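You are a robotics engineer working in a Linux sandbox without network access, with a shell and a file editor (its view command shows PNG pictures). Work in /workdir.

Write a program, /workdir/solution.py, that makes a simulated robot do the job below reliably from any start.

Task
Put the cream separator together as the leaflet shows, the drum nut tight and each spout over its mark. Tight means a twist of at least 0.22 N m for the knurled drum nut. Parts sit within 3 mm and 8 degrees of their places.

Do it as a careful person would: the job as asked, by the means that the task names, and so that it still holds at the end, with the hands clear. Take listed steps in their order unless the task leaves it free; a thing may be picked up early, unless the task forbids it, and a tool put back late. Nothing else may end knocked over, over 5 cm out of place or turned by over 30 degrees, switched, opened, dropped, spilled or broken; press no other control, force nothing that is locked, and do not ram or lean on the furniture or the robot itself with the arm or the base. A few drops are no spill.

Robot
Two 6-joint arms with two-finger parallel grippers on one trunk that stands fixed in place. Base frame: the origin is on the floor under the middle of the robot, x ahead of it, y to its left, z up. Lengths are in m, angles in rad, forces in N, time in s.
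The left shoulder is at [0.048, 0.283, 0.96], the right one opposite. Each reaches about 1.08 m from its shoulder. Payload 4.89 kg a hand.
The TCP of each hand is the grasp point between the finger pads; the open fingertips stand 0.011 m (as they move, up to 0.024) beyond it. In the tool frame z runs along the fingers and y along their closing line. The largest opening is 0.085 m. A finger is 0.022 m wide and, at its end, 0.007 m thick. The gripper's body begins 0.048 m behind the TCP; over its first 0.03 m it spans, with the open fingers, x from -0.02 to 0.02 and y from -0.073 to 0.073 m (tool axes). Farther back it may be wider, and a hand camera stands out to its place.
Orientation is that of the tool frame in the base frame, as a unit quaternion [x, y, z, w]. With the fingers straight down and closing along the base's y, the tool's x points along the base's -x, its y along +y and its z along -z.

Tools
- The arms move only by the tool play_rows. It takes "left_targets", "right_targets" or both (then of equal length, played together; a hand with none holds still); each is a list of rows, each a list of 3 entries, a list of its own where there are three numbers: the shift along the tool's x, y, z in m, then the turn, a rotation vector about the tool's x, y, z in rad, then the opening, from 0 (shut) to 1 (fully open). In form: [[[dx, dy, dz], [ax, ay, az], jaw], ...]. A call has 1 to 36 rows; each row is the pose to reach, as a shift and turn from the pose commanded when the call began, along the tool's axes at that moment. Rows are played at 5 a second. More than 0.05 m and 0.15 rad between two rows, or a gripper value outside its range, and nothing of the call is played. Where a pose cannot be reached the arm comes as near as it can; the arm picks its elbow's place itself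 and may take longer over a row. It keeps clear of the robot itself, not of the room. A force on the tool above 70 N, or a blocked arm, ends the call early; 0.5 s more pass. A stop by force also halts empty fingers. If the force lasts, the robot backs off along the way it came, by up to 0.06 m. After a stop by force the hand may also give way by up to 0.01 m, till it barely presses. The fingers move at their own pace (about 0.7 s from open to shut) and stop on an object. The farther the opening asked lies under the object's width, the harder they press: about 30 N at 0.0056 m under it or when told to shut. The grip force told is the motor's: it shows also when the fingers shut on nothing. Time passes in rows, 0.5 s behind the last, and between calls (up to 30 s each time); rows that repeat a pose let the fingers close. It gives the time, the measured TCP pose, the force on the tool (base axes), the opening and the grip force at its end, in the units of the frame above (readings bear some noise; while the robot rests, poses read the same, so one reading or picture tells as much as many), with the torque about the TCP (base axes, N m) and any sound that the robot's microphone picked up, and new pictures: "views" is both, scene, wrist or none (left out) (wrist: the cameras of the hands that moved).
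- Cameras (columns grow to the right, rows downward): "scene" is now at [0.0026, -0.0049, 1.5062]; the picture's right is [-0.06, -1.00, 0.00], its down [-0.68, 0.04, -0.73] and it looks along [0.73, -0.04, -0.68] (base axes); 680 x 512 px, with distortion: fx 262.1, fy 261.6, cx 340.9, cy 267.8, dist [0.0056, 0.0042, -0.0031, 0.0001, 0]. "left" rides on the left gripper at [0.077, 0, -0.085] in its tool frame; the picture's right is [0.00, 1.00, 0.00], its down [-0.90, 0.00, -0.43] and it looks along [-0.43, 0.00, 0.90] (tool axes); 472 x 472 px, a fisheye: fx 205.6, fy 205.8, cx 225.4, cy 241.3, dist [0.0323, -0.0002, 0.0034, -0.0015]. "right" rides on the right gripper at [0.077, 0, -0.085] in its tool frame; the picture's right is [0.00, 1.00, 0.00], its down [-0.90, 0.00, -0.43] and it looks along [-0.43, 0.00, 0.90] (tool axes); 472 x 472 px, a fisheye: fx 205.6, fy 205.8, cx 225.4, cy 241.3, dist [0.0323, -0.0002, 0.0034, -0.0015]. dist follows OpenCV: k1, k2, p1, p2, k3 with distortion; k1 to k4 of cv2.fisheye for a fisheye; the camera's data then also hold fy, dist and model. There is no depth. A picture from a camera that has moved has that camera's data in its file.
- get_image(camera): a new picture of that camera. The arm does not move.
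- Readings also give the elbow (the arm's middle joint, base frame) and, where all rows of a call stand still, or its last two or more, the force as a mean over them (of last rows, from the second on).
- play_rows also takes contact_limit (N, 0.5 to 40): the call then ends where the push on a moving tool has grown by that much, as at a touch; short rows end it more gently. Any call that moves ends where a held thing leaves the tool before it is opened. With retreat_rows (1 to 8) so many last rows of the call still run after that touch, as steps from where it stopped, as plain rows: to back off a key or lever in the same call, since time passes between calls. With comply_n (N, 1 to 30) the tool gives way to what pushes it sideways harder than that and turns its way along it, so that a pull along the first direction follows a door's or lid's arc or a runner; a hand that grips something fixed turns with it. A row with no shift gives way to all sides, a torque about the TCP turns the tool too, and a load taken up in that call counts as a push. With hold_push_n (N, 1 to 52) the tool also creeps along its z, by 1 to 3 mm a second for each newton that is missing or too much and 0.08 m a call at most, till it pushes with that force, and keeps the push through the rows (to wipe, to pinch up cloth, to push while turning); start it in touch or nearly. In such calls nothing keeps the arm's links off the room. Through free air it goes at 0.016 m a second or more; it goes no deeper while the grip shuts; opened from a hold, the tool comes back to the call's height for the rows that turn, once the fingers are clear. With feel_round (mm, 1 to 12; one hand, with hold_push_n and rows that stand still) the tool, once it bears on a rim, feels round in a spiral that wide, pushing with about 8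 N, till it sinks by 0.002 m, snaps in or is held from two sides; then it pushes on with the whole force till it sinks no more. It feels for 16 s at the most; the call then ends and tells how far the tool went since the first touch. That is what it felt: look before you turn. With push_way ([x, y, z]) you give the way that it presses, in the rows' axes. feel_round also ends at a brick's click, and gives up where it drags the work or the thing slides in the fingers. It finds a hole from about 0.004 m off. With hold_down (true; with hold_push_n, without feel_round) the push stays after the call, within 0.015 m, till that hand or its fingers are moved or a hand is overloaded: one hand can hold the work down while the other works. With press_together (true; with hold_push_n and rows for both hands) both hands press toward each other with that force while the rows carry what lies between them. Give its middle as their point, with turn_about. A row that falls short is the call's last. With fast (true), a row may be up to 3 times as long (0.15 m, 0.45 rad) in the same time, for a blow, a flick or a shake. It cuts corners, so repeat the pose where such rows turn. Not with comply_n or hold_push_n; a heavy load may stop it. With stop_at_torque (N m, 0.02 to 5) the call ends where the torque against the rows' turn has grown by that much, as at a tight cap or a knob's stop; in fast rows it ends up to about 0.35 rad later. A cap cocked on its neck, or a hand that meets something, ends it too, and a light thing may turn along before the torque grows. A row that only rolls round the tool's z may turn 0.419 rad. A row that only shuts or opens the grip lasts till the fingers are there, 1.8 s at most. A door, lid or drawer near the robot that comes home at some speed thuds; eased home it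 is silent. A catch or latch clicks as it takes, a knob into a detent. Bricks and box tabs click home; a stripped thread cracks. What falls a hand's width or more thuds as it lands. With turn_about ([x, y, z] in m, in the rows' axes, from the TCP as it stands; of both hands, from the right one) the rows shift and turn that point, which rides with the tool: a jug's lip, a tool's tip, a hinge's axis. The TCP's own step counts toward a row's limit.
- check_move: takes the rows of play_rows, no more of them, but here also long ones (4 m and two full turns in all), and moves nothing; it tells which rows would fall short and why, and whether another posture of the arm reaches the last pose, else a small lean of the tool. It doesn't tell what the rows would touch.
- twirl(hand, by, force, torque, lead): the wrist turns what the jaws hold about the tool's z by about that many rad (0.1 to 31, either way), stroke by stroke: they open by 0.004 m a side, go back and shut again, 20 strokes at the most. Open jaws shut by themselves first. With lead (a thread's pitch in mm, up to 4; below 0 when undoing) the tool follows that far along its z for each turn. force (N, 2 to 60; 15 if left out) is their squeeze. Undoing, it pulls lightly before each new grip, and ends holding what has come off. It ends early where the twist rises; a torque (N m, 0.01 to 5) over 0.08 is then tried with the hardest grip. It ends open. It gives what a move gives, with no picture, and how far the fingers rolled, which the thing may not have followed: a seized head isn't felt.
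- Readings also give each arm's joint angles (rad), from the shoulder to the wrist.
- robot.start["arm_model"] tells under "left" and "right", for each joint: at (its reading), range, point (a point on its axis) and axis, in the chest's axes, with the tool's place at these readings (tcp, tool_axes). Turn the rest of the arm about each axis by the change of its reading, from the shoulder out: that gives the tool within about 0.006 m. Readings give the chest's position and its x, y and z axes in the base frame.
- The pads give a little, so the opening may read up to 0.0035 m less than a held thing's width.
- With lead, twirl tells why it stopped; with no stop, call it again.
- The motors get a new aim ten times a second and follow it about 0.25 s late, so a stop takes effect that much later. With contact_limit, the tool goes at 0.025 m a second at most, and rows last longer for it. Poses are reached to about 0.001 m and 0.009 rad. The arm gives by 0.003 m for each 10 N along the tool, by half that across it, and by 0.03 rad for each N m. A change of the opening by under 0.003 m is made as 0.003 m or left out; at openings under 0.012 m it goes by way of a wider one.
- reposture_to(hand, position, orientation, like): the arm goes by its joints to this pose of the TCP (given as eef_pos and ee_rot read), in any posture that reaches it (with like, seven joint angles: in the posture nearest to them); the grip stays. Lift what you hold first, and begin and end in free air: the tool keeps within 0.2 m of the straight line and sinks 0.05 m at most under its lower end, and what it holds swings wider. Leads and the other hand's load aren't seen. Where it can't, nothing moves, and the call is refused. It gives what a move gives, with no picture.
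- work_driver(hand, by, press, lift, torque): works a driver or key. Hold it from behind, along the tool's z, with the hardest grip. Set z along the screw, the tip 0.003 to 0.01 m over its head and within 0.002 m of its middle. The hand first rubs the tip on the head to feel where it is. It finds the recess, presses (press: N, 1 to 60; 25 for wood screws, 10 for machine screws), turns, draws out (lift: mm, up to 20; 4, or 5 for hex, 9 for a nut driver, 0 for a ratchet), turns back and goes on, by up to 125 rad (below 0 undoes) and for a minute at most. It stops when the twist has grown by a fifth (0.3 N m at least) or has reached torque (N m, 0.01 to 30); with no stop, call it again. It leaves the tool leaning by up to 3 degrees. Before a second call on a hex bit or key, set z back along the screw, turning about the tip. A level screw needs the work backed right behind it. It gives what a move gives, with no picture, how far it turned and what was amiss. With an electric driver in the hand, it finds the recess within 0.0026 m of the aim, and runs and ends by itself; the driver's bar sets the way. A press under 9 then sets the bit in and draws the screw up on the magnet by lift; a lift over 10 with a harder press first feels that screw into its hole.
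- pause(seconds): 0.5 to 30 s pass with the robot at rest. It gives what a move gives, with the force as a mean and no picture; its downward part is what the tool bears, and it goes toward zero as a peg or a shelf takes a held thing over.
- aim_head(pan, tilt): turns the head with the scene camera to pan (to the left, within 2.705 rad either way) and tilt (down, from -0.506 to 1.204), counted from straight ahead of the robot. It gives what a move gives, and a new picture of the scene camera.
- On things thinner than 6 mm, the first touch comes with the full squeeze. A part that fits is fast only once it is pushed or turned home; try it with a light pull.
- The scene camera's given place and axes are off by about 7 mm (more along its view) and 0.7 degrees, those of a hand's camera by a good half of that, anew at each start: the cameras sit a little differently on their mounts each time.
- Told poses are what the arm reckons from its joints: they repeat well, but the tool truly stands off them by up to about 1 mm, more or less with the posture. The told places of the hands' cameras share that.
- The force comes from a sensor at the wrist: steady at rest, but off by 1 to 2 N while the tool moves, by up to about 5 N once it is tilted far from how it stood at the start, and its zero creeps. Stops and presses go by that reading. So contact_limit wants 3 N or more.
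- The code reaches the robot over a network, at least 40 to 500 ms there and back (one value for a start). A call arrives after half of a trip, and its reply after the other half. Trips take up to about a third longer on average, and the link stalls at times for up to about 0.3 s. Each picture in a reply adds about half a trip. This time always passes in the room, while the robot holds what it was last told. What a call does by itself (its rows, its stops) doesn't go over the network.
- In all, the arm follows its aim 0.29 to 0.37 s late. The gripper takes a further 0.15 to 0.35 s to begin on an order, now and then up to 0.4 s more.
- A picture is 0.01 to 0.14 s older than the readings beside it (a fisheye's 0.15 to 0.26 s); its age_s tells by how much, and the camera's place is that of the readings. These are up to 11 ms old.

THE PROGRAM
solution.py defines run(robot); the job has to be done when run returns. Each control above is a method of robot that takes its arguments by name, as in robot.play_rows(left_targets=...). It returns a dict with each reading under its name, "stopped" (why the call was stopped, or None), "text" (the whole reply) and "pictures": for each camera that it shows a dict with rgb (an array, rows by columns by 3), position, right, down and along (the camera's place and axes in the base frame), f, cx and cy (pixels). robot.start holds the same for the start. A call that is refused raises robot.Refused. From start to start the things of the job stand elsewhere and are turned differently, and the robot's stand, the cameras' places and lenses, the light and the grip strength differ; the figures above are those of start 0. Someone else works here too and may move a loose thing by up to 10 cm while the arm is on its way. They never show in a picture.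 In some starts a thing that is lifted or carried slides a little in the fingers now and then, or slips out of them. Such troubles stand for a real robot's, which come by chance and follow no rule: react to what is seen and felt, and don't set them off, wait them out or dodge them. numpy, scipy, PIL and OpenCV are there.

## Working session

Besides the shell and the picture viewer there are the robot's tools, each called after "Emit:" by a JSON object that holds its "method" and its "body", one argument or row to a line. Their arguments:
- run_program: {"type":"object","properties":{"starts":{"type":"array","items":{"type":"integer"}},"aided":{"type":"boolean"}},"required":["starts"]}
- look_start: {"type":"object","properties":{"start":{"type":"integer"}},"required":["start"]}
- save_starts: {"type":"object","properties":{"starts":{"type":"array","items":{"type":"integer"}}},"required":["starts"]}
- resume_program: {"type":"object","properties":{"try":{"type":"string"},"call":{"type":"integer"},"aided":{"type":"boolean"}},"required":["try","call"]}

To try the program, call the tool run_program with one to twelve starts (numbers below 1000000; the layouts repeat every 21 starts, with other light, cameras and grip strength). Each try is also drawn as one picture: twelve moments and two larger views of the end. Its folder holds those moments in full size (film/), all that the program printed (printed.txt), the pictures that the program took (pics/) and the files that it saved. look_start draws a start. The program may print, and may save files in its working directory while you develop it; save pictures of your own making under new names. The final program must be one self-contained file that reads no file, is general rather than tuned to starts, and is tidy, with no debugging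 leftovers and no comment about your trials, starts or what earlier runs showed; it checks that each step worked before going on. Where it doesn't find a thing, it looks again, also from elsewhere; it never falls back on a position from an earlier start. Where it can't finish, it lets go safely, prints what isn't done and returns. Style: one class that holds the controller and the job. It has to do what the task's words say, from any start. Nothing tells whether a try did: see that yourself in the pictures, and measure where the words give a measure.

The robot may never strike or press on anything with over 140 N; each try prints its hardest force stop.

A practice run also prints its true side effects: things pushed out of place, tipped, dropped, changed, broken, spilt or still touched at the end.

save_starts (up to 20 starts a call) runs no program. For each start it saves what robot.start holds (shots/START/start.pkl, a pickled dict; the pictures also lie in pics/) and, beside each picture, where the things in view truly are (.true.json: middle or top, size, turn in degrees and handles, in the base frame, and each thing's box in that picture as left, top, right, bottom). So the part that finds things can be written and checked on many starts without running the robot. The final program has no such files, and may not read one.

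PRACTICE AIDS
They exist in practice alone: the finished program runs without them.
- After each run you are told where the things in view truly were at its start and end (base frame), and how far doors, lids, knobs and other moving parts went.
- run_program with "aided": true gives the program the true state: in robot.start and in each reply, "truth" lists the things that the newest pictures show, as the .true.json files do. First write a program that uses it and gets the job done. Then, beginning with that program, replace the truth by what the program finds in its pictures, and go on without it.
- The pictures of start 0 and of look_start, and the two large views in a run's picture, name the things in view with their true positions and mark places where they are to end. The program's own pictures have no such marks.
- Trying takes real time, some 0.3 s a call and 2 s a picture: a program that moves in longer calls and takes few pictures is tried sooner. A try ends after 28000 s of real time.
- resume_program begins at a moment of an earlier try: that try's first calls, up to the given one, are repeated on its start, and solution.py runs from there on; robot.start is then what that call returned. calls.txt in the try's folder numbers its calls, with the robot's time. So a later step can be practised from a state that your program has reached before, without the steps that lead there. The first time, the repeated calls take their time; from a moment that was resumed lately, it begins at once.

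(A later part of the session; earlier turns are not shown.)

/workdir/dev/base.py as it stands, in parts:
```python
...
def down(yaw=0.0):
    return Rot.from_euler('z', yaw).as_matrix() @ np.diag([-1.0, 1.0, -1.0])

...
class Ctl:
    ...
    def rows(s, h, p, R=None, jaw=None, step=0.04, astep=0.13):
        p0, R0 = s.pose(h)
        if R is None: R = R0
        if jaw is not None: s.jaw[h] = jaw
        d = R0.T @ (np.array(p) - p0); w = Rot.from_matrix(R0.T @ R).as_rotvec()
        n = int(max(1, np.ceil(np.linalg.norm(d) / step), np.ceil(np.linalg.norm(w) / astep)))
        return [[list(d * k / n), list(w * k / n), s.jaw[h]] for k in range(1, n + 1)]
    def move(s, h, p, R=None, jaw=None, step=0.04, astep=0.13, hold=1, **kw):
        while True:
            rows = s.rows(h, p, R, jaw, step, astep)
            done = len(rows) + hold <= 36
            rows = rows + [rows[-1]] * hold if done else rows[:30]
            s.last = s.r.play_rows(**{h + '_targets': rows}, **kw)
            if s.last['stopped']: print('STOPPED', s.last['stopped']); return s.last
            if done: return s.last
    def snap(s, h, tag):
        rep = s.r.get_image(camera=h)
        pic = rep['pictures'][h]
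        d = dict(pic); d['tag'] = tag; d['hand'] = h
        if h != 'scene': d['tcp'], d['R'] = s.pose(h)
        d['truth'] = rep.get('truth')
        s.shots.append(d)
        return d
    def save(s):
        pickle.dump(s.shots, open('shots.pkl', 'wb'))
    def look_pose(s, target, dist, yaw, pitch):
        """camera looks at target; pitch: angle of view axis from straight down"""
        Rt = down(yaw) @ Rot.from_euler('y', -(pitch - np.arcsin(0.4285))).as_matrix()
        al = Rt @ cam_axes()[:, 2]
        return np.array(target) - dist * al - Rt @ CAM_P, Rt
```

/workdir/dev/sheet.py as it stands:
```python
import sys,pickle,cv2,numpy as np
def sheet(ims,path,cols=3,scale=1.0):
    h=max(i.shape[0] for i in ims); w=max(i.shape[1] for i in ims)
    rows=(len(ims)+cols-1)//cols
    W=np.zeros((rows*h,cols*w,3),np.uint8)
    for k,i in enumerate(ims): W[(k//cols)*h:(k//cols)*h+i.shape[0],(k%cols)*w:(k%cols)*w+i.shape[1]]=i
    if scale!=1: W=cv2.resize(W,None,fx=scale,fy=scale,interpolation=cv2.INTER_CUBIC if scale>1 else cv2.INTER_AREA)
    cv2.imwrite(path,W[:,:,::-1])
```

View /workdir/pics/a.png

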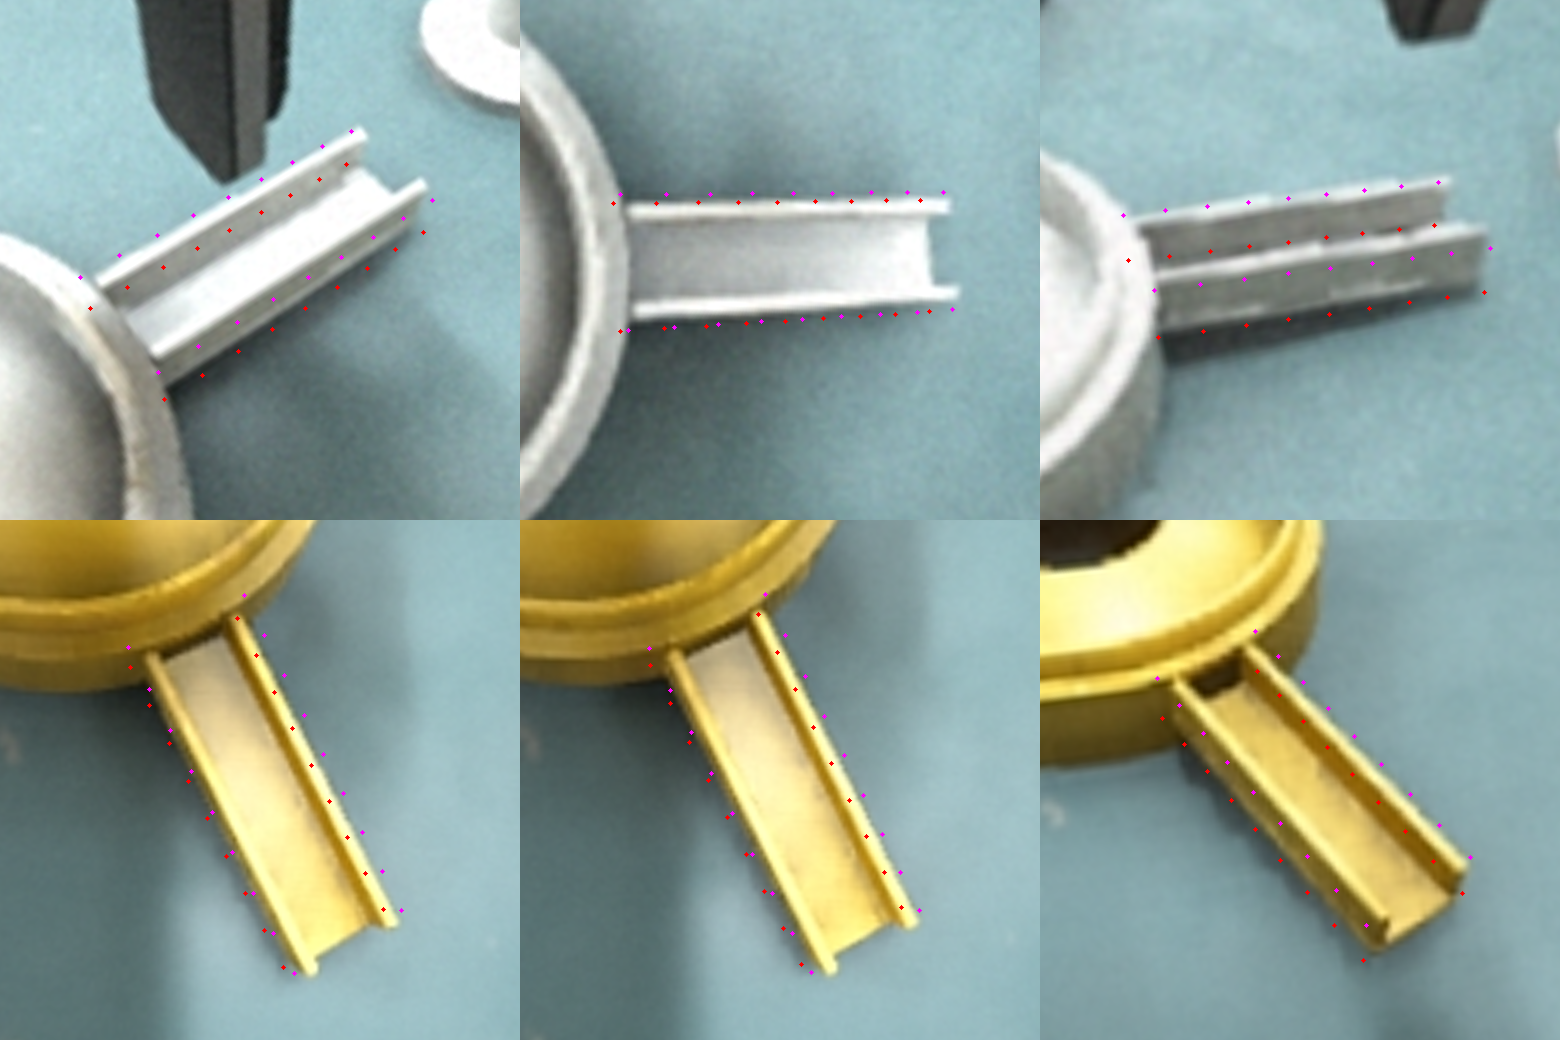

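```bash
cd /workdir; cat > solution.py <<'EOF'
import sys; sys.path.insert(0,'/workdir/dev')
from base import *
def run(robot):
    c=Ctl(robot)
    def both(pl,Rl,pr,Rr):
        a=c.rows('left',pl,Rl); b=c.rows('right',pr,Rr); n=max(len(a),len(b))+1
        c.last=robot.play_rows(left_targets=a+[a[-1]]*(n-len(a)),right_targets=b+[b[-1]]*(n-len(b)))
    def T(yaw,tilt): return down(yaw)@Rot.from_euler('y',-tilt).as_matrix()
    both([0.5,0.55,1.08],down(0),[0.5,-0.55,1.08],down(0))
    c.last=robot.aim_head(pan=0,tilt=0.72)
    c.snap('scene','scene')
    both([0.84,0.45,1.02],T(0,0.15),[0.84,-0.45,1.02],T(0,0.15))
    c.snap('left','survey'); c.snap('right','survey')
    for h,sg in (('left',1),('right',-1)):
        c.move(h,[0.82,sg*0.15,1.02],T(0,0.15)); c.snap(h,'survey')
        c.move(h,[0.78,sg*0.03,0.90],T(0,0)); c.snap(h,'cal')
        c.move(h,[0.78,sg*0.03,0.90],T(-sg*1.9,0)); c.snap(h,'cal')
        c.move(h,[0.78,sg*0.03,0.90],T(0,0))
        c.move(h,[0.78,sg*0.03,0.90],T(sg*1.5,0)); c.snap(h,'cal')
        p,R=c.look_pose([0.80,0,0.82],0.25,-sg*0.7,0.85)
        c.move(h,p+[0,0,0.03],R); c.snap(h,'side')
        c.move(h,[0.6,sg*0.45,1.05],down(0))
    c.save()
EOF
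```

```text
(no output)
```

Emit:
{"method": "run_program", "body": {
  "starts": [1,2,4,6,9,10,11,13,15,17],
  "aided": true
}}

```text
start 1: the program ran to its end; ended at 57 s after 30 calls; force stops 0; side effects: none; picture: runs/006_start1/film.png
truly, at the start (base frame, m): drum bottom middle [0.753, 0.2, 0.779], turned 4.0 degrees; disc stack middle [0.703, 0.082, 0.764], turned -127.0 degrees; parting cone middle [0.658, 0.498, 0.758], turned 126.0 degrees; drum hood middle [0.936, 0.073, 0.77], turned 162.0 degrees; milk spout middle [0.647, -0.167, 0.754], turned -42.0 degrees; cream spout middle [1.012, 0.281, 0.754], turned -107.0 degrees; float chamber middle [0.846, -0.244, 0.76], turned -7.0 degrees; milk float middle [0.79, 0.464, 0.752], turned 11.0 degrees; supply tank middle [0.901, -0.455, 0.781], turned 66.0 degrees; tank tap middle [0.631, -0.344, 0.785], turned -63.0 degrees; knurled drum nut middle [0.623, 0.275, 0.747], turned 108.0 degrees
truly, at the end (base frame, m): drum bottom middle [0.753, 0.2, 0.779], turned 4.0 degrees; disc stack middle [0.703, 0.082, 0.764], turned -127.0 degrees; parting cone middle [0.658, 0.498, 0.758], turned 126.0 degrees; drum hood middle [0.936, 0.073, 0.77], turned 162.0 degrees; milk spout middle [0.647, -0.167, 0.754], turned -42.0 degrees; cream spout middle [1.012, 0.281, 0.754], turned -107.0 degrees; float chamber middle [0.846, -0.244, 0.76], turned -7.0 degrees; milk float middle [0.79, 0.464, 0.752], turned 11.0 degrees; supply tank middle [0.901, -0.455, 0.781], turned 66.0 degrees; tank tap middle [0.631, -0.344, 0.785], turned -63.0 degrees; knurled drum nut middle [0.623, 0.275, 0.747], turned 108.0 degrees; tap holder middle [0.695, -0.39, 0.756], turned -90.0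 degrees

start 2: the program ran to its end; ended at 57 s after 30 calls; force stops 0; side effects: none; picture: runs/006_start2/film.png
truly, at the start (base frame, m): drum bottom middle [0.655, 0.0, 0.779], turned 84.0 degrees; disc stack middle [0.738, 0.194, 0.764], turned 133.0 degrees; parting cone middle [0.772, 0.326, 0.758], turned -76.0 degrees; drum hood middle [0.941, 0.017, 0.77], turned 25.0 degrees; milk spout middle [0.667, -0.215, 0.754], turned 31.0 degrees; cream spout middle [0.992, 0.319, 0.754], turned 83.0 degrees; float chamber middle [0.865, -0.144, 0.76], turned -94.0 degrees; milk float middle [0.632, 0.411, 0.752], turned -119.0 degrees; supply tank middle [0.931, -0.373, 0.781], turned -113.0 degrees; tank tap middle [0.748, -0.536, 0.785], turned -91.0 degrees; knurled drum nut middle [0.834, 0.502, 0.747], turned 77.0 degrees; tap holder middle [0.695, -0.39, 0.756], turned -90.0 degrees
truly, at the end (base frame, m): drum bottom middle [0.655, 0.0, 0.779], turned 84.0 degrees; disc stack middle [0.738, 0.194, 0.764], turned 133.0 degrees; parting cone middle [0.772, 0.326, 0.758], turned -76.0 degrees; drum hood middle [0.941, 0.017, 0.77], turned 25.0 degrees; milk spout middle [0.667, -0.215, 0.754], turned 31.0 degrees; cream spout middle [0.992, 0.319, 0.754], turned 83.0 degrees; float chamber middle [0.865, -0.144, 0.76], turned -94.0 degrees; milk float middle [0.632, 0.411, 0.752], turned -119.0 degrees; supply tank middle [0.931, -0.373, 0.781], turned -113.0 degrees; tank tap middle [0.748, -0.536, 0.785], turned -91.0 degrees; knurled drum nut middle [0.834, 0.502, 0.747], turned 77.0 degrees; tap holder middle [0.695, -0.39, 0.756], turned -90.0 degrees

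start 4: the program ran to its end; ended at 54 s after 30 calls; force stops 0; side effects: none; picture: runs/006_start4/film.png
truly, at the start (base frame, m): drum bottom middle [0.953, -0.057, 0.779], turned -24.0 degrees; disc stack middle [0.804, 0.156, 0.764], turned 84.0 degrees; parting cone middle [0.648, 0.327, 0.758], turned -32.0 degrees; drum hood middle [0.641, -0.061, 0.77], turned 108.0 degrees; milk spout middle [0.695, -0.303, 0.754], turned -38.0 degrees; cream spout middle [1.023, 0.126, 0.754], turned 108.0 degrees; float chamber middle [0.949, -0.292, 0.76], turned 96.0 degrees; milk float middle [0.751, 0.059, 0.752], turned 137.0 degrees; supply tank middle [0.862, -0.568, 0.781], turned 117.0 degrees; tank tap middle [0.974, -0.397, 0.785], turned 42.0 degrees; knurled drum nut middle [0.854, 0.338, 0.747], turned -42.0 degrees; tap holder middle [0.695, -0.49, 0.756], turned -90.0 degrees
truly, at the end (base frame, m): drum bottom middle [0.953, -0.057, 0.779], turned -24.0 degrees; disc stack middle [0.804, 0.156, 0.764], turned 84.0 degrees; parting cone middle [0.648, 0.327, 0.758], turned -32.0 degrees; drum hood middle [0.641, -0.061, 0.77], turned 108.0 degrees; milk spout middle [0.695, -0.303, 0.754], turned -38.0 degrees; cream spout middle [1.023, 0.126, 0.754], turned 108.0 degrees; float chamber middle [0.949, -0.292, 0.76], turned 96.0 degrees; milk float middle [0.751, 0.059, 0.752], turned 137.0 degrees; supply tank middle [0.862, -0.568, 0.781], turned 117.0 degrees; tank tap middle [0.974, -0.397, 0.785], turned 42.0 degrees; knurled drum nut middle [0.854, 0.338, 0.747], turned -42.0 degrees; tap holder middle [0.695, -0.49, 0.756], turned -90.0 degrees

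start 6: the program ran to its end; ended at 58 s after 30 calls; force stops 0; side effects: none; picture: runs/006_start6/film.png
truly, at the start (base frame, m): drum bottom middle [0.662, 0.189, 0.779], turned 83.0 degrees; disc stack middle [0.661, -0.028, 0.764], turned -99.0 degrees; parting cone middle [0.67, 0.402, 0.758], turned -14.0 degrees; drum hood middle [0.778, 0.132, 0.77], turned 6.0 degrees; milk spout middle [0.7, -0.22, 0.754], turned 5.0 degrees; cream spout middle [0.927, 0.274, 0.754], turned -171.0 degrees; float chamber middle [0.862, -0.289, 0.76], turned -90.0 degrees; milk float middle [0.981, 0.087, 0.752], turned -81.0 degrees; supply tank middle [0.869, -0.533, 0.781], turned 162.0 degrees; tank tap middle [0.611, -0.356, 0.75], turned -155.0 degrees; knurled drum nut middle [1.057, 0.152, 0.747], turned 172.0 degrees; tap holder middle [0.663, -0.404, 0.756], turned -119.0 degrees
truly, at the end (base frame, m): drum bottom middle [0.662, 0.189, 0.779], turned 83.0 degrees; disc stack middle [0.661, -0.028, 0.764], turned -99.0 degrees; parting cone middle [0.67, 0.402, 0.758], turned -14.0 degrees; drum hood middle [0.778, 0.132, 0.77], turned 6.0 degrees; milk spout middle [0.7, -0.22, 0.754], turned 5.0 degrees; cream spout middle [0.927, 0.274, 0.754], turned -171.0 degrees; float chamber middle [0.862, -0.289, 0.76], turned -90.0 degrees; milk float middle [0.981, 0.087, 0.752], turned -81.0 degrees; supply tank middle [0.869, -0.533, 0.781], turned 162.0 degrees; tank tap middle [0.611, -0.356, 0.75], turned -155.0 degrees; knurled drum nut middle [1.057, 0.152, 0.747], turned 172.0 degrees; tap holder middle [0.663, -0.404, 0.756], turned -119.0 degrees

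start 9: the program ran to its end; ended at 64 s after 30 calls; force stops 0; side effects: none; picture: runs/006_start9/film.png
truly, at the start (base frame, m): drum bottom middle [0.708, 0.2, 0.779], turned 155.0 degrees; disc stack middle [0.855, 0.229, 0.764], turned 97.0 degrees; parting cone middle [0.827, 0.524, 0.758], turned 133.0 degrees; drum hood middle [0.858, 0.119, 0.77], turned 94.0 degrees; milk spout middle [0.696, -0.033, 0.754], turned 176.0 degrees; cream spout middle [1.103, 0.292, 0.754], turned 107.0 degrees; float chamber middle [0.711, -0.255, 0.76], turned -11.0 degrees; milk float middle [0.839, 0.333, 0.752], turned 60.0 degrees; supply tank middle [0.961, -0.344, 0.781], turned 105.0 degrees; tank tap middle [0.809, -0.424, 0.785], turned 31.0 degrees; knurled drum nut middle [0.762, 0.349, 0.747], turned -36.0 degrees
truly, at the end (base frame, m): drum bottom middle [0.708, 0.2, 0.779], turned 155.0 degrees; disc stack middle [0.855, 0.229, 0.764], turned 97.0 degrees; parting cone middle [0.827, 0.524, 0.758], turned 133.0 degrees; drum hood middle [0.858, 0.119, 0.77], turned 94.0 degrees; milk spout middle [0.696, -0.033, 0.754], turned 176.0 degrees; cream spout middle [1.103, 0.292, 0.754], turned 107.0 degrees; float chamber middle [0.711, -0.255, 0.76], turned -11.0 degrees; milk float middle [0.839, 0.333, 0.752], turned 60.0 degrees; supply tank middle [0.961, -0.344, 0.781], turned 105.0 degrees; tank tap middle [0.809, -0.424, 0.785], turned 31.0 degrees; knurled drum nut middle [0.762, 0.349, 0.747], turned -36.0 degrees; tap holder middle [0.745, -0.39, 0.756], turned -90.0 degrees

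start 10: the program ran to its end; ended at 57 s after 30 calls; force stops 0; side effects: none; picture: runs/006_start10/film.png
truly, at the start (base frame, m): drum bottom middle [0.668, 0.082, 0.779], turned -38.0 degrees; disc stack middle [0.849, 0.22, 0.764], turned -36.0 degrees; parting cone middle [0.754, 0.437, 0.758], turned -154.0 degrees; drum hood middle [0.936, 0.096, 0.77], turned 150.0 degrees; milk spout middle [0.715, -0.157, 0.754], turned -179.0 degrees; cream spout middle [0.984, 0.395, 0.754], turned 84.0 degrees; float chamber middle [0.9, -0.164, 0.76], turned 177.0 degrees; milk float middle [0.728, 0.325, 0.752], turned 117.0 degrees; supply tank middle [0.982, -0.363, 0.781], turned -105.0 degrees; tank tap middle [0.785, -0.412, 0.785], turned 75.0 degrees; knurled drum nut middle [0.637, 0.366, 0.747], turned 106.0 degrees; tap holder middle [0.695, -0.34, 0.756], turned -90.0 degrees
truly, at the end (base frame, m): drum bottom middle [0.668, 0.082, 0.779], turned -38.0 degrees; disc stack middle [0.849, 0.22, 0.764], turned -36.0 degrees; parting cone middle [0.754, 0.437, 0.758], turned -154.0 degrees; drum hood middle [0.936, 0.096, 0.77], turned 150.0 degrees; milk spout middle [0.715, -0.157, 0.754], turned -179.0 degrees; cream spout middle [0.984, 0.395, 0.754], turned 84.0 degrees; float chamber middle [0.9, -0.164, 0.76], turned 177.0 degrees; milk float middle [0.728, 0.325, 0.752], turned 117.0 degrees; supply tank middle [0.982, -0.363, 0.781], turned -105.0 degrees; tank tap middle [0.785, -0.412, 0.785], turned 75.0 degrees; knurled drum nut middle [0.637, 0.366, 0.747], turned 106.0 degrees; tap holder middle [0.695, -0.34, 0.756], turned -90.0 degrees

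start 11: the program ran to its end; ended at 60 s after 30 calls; force stops 0; side effects: none; picture: runs/006_start11/film.png
truly, at the start (base frame, m): drum bottom middle [0.627, 0.133, 0.779], turned 86.0 degrees; disc stack middle [0.679, 0.272, 0.764], turned -16.0 degrees; parting cone middle [0.898, 0.363, 0.758], turned 174.0 degrees; drum hood middle [0.828, 0.2, 0.77], turned 101.0 degrees; milk spout middle [0.686, -0.243, 0.754], turned 7.0 degrees; cream spout middle [1.065, 0.236, 0.754], turned 145.0 degrees; float chamber middle [0.872, -0.17, 0.76], turned 44.0 degrees; milk float middle [0.721, 0.478, 0.752], turned 33.0 degrees; supply tank middle [0.883, -0.405, 0.781], turned -92.0 degrees; tank tap middle [0.74, -0.506, 0.785], turned 44.0 degrees; knurled drum nut middle [0.818, 0.329, 0.747], turned 73.0 degrees; tap holder middle [0.695, -0.39, 0.756], turned -90.0 degrees
truly, at the end (base frame, m): drum bottom middle [0.627, 0.133, 0.779], turned 86.0 degrees; disc stack middle [0.679, 0.272, 0.764], turned -16.0 degrees; parting cone middle [0.898, 0.363, 0.758], turned 174.0 degrees; drum hood middle [0.828, 0.2, 0.77], turned 101.0 degrees; milk spout middle [0.686, -0.243, 0.754], turned 7.0 degrees; cream spout middle [1.065, 0.236, 0.754], turned 145.0 degrees; float chamber middle [0.872, -0.17, 0.76], turned 44.0 degrees; milk float middle [0.721, 0.478, 0.752], turned 33.0 degrees; supply tank middle [0.883, -0.405, 0.781], turned -92.0 degrees; tank tap middle [0.74, -0.506, 0.785], turned 44.0 degrees; knurled drum nut middle [0.818, 0.329, 0.747], turned 73.0 degrees; tap holder middle [0.695, -0.39, 0.756], turned -90.0 degrees

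start 13: the program ran to its end; ended at 61 s after 30 calls; force stops 0; side effects: none; picture: runs/006_start13/film.png
truly, at the start (base frame, m): drum bottom middle [0.671, -0.063, 0.779], turned -174.0 degrees; disc stack middle [0.639, 0.318, 0.764], turned -134.0 degrees; parting cone middle [0.701, 0.111, 0.758], turned 13.0 degrees; drum hood middle [0.833, 0.138, 0.77], turned 174.0 degrees; milk spout middle [0.671, -0.233, 0.754], turned 177.0 degrees; cream spout middle [1.075, 0.124, 0.754], turned -9.0 degrees; float chamber middle [0.938, -0.311, 0.76], turned -2.0 degrees; milk float middle [0.874, 0.38, 0.752], turned -71.0 degrees; supply tank middle [0.92, -0.572, 0.781], turned -110.0 degrees; tank tap middle [0.784, -0.36, 0.785], turned 43.0 degrees; knurled drum nut middle [0.843, 0.226, 0.747], turned 164.0 degrees; tap holder middle [0.695, -0.49, 0.756], turned -90.0 degrees
truly, at the end (base frame, m): drum bottom middle [0.671, -0.063, 0.779], turned -174.0 degrees; disc stack middle [0.639, 0.318, 0.764], turned -134.0 degrees; parting cone middle [0.701, 0.111, 0.758], turned 13.0 degrees; drum hood middle [0.833, 0.138, 0.77], turned 174.0 degrees; milk spout middle [0.671, -0.233, 0.754], turned 177.0 degrees; cream spout middle [1.075, 0.124, 0.754], turned -9.0 degrees; float chamber middle [0.938, -0.311, 0.76], turned -2.0 degrees; milk float middle [0.874, 0.38, 0.752], turned -71.0 degrees; supply tank middle [0.92, -0.572, 0.781], turned -110.0 degrees; tank tap middle [0.784, -0.36, 0.785], turned 43.0 degrees; knurled drum nut middle [0.843, 0.226, 0.747], turned 164.0 degrees; tap holder middle [0.695, -0.49, 0.756], turned -90.0 degrees

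start 15: the program ran to its end; ended at 54 s after 30 calls; force stops 0; side effects: none; picture: runs/006_start15/film.png
truly, at the start (base frame, m): drum bottom middle [0.645, 0.242, 0.779], turned 114.0 degrees; disc stack middle [0.692, 0.434, 0.764], turned 158.0 degrees; parting cone middle [0.82, 0.458, 0.758], turned 9.0 degrees; drum hood middle [0.659, 0.082, 0.77], turned 127.0 degrees; milk spout middle [0.703, -0.122, 0.754], turned -89.0 degrees; cream spout middle [0.973, 0.384, 0.754], turned -20.0 degrees; float chamber middle [0.928, -0.086, 0.76], turned -87.0 degrees; milk float middle [0.935, 0.18, 0.752], turned -83.0 degrees; supply tank middle [0.854, -0.342, 0.781], turned -108.0 degrees; tank tap middle [0.777, -0.007, 0.785], turned -171.0 degrees; knurled drum nut middle [0.819, 0.33, 0.747], turned -86.0 degrees; tap holder middle [0.695, -0.29, 0.756], turned -90.0 degrees
truly, at the end (base frame, m): drum bottom middle [0.645, 0.242, 0.779], turned 114.0 degrees; disc stack middle [0.692, 0.434, 0.764], turned 158.0 degrees; parting cone middle [0.82, 0.458, 0.758], turned 9.0 degrees; drum hood middle [0.659, 0.082, 0.77], turned 127.0 degrees; milk spout middle [0.703, -0.122, 0.754], turned -89.0 degrees; cream spout middle [0.973, 0.384, 0.754], turned -20.0 degrees; float chamber middle [0.928, -0.086, 0.76], turned -87.0 degrees; milk float middle [0.935, 0.18, 0.752], turned -83.0 degrees; supply tank middle [0.854, -0.342, 0.781], turned -108.0 degrees; tank tap middle [0.777, -0.007, 0.785], turned -171.0 degrees; knurled drum nut middle [0.819, 0.33, 0.747], turned -86.0 degrees; tap holder middle [0.695, -0.29, 0.756], turned -90.0 degrees

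start 17: the program ran to its end; ended at 64 s after 30 calls; force stops 0; side effects: none; picture: runs/006_start17/film.png
truly, at the start (base frame, m): drum bottom middle [0.642, 0.057, 0.779], turned 75.0 degrees; disc stack middle [0.647, 0.267, 0.764], turned -33.0 degrees; parting cone middle [0.652, 0.387, 0.758], turned 18.0 degrees; drum hood middle [0.809, 0.174, 0.77], turned 140.0 degrees; milk spout middle [0.713, -0.234, 0.754], turned -97.0 degrees; cream spout middle [1.064, 0.293, 0.754], turned 161.0 degrees; float chamber middle [0.919, -0.119, 0.76], turned 167.0 degrees; milk float middle [0.746, 0.404, 0.752], turned -109.0 degrees; supply tank middle [0.969, -0.427, 0.781], turned -115.0 degrees; tank tap middle [0.799, -0.423, 0.785], turned 71.0 degrees; knurled drum nut middle [0.919, 0.417, 0.747], turned -98.0 degrees; tap holder middle [0.695, -0.39, 0.756], turned -90.0 degrees
truly, at the end (base frame, m): drum bottom middle [0.642, 0.057, 0.779], turned 75.0 degrees; disc stack middle [0.647, 0.267, 0.764], turned -33.0 degrees; parting cone middle [0.652, 0.387, 0.758], turned 18.0 degrees; drum hood middle [0.809, 0.174, 0.77], turned 140.0 degrees; milk spout middle [0.713, -0.234, 0.754], turned -97.0 degrees; cream spout middle [1.064, 0.293, 0.754], turned 161.0 degrees; float chamber middle [0.919, -0.119, 0.76], turned 167.0 degrees; milk float middle [0.746, 0.404, 0.752], turned -109.0 degrees; supply tank middle [0.969, -0.427, 0.781], turned -115.0 degrees; tank tap middle [0.799, -0.423, 0.785], turned 71.0 degrees; knurled drum nut middle [0.919, 0.417, 0.747], turned -98.0 degrees; tap holder middle [0.695, -0.39, 0.756], turned -90.0 degrees
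```

```bash
cd /workdir; python3 -c "
import sys; sys.path.insert(0,'dev')
from sheet import *
ims=[]
for i in (4,15):
    S=pickle.load(open(f'runs/006_start{i}/shots.pkl','rb'))
    ims+=[S[k]['rgb'][::-1,::-1] for k in (1,3,8,2)]
sheet(ims,'pics/a.png',4,0.9)
"
```

```text
(no output)
```

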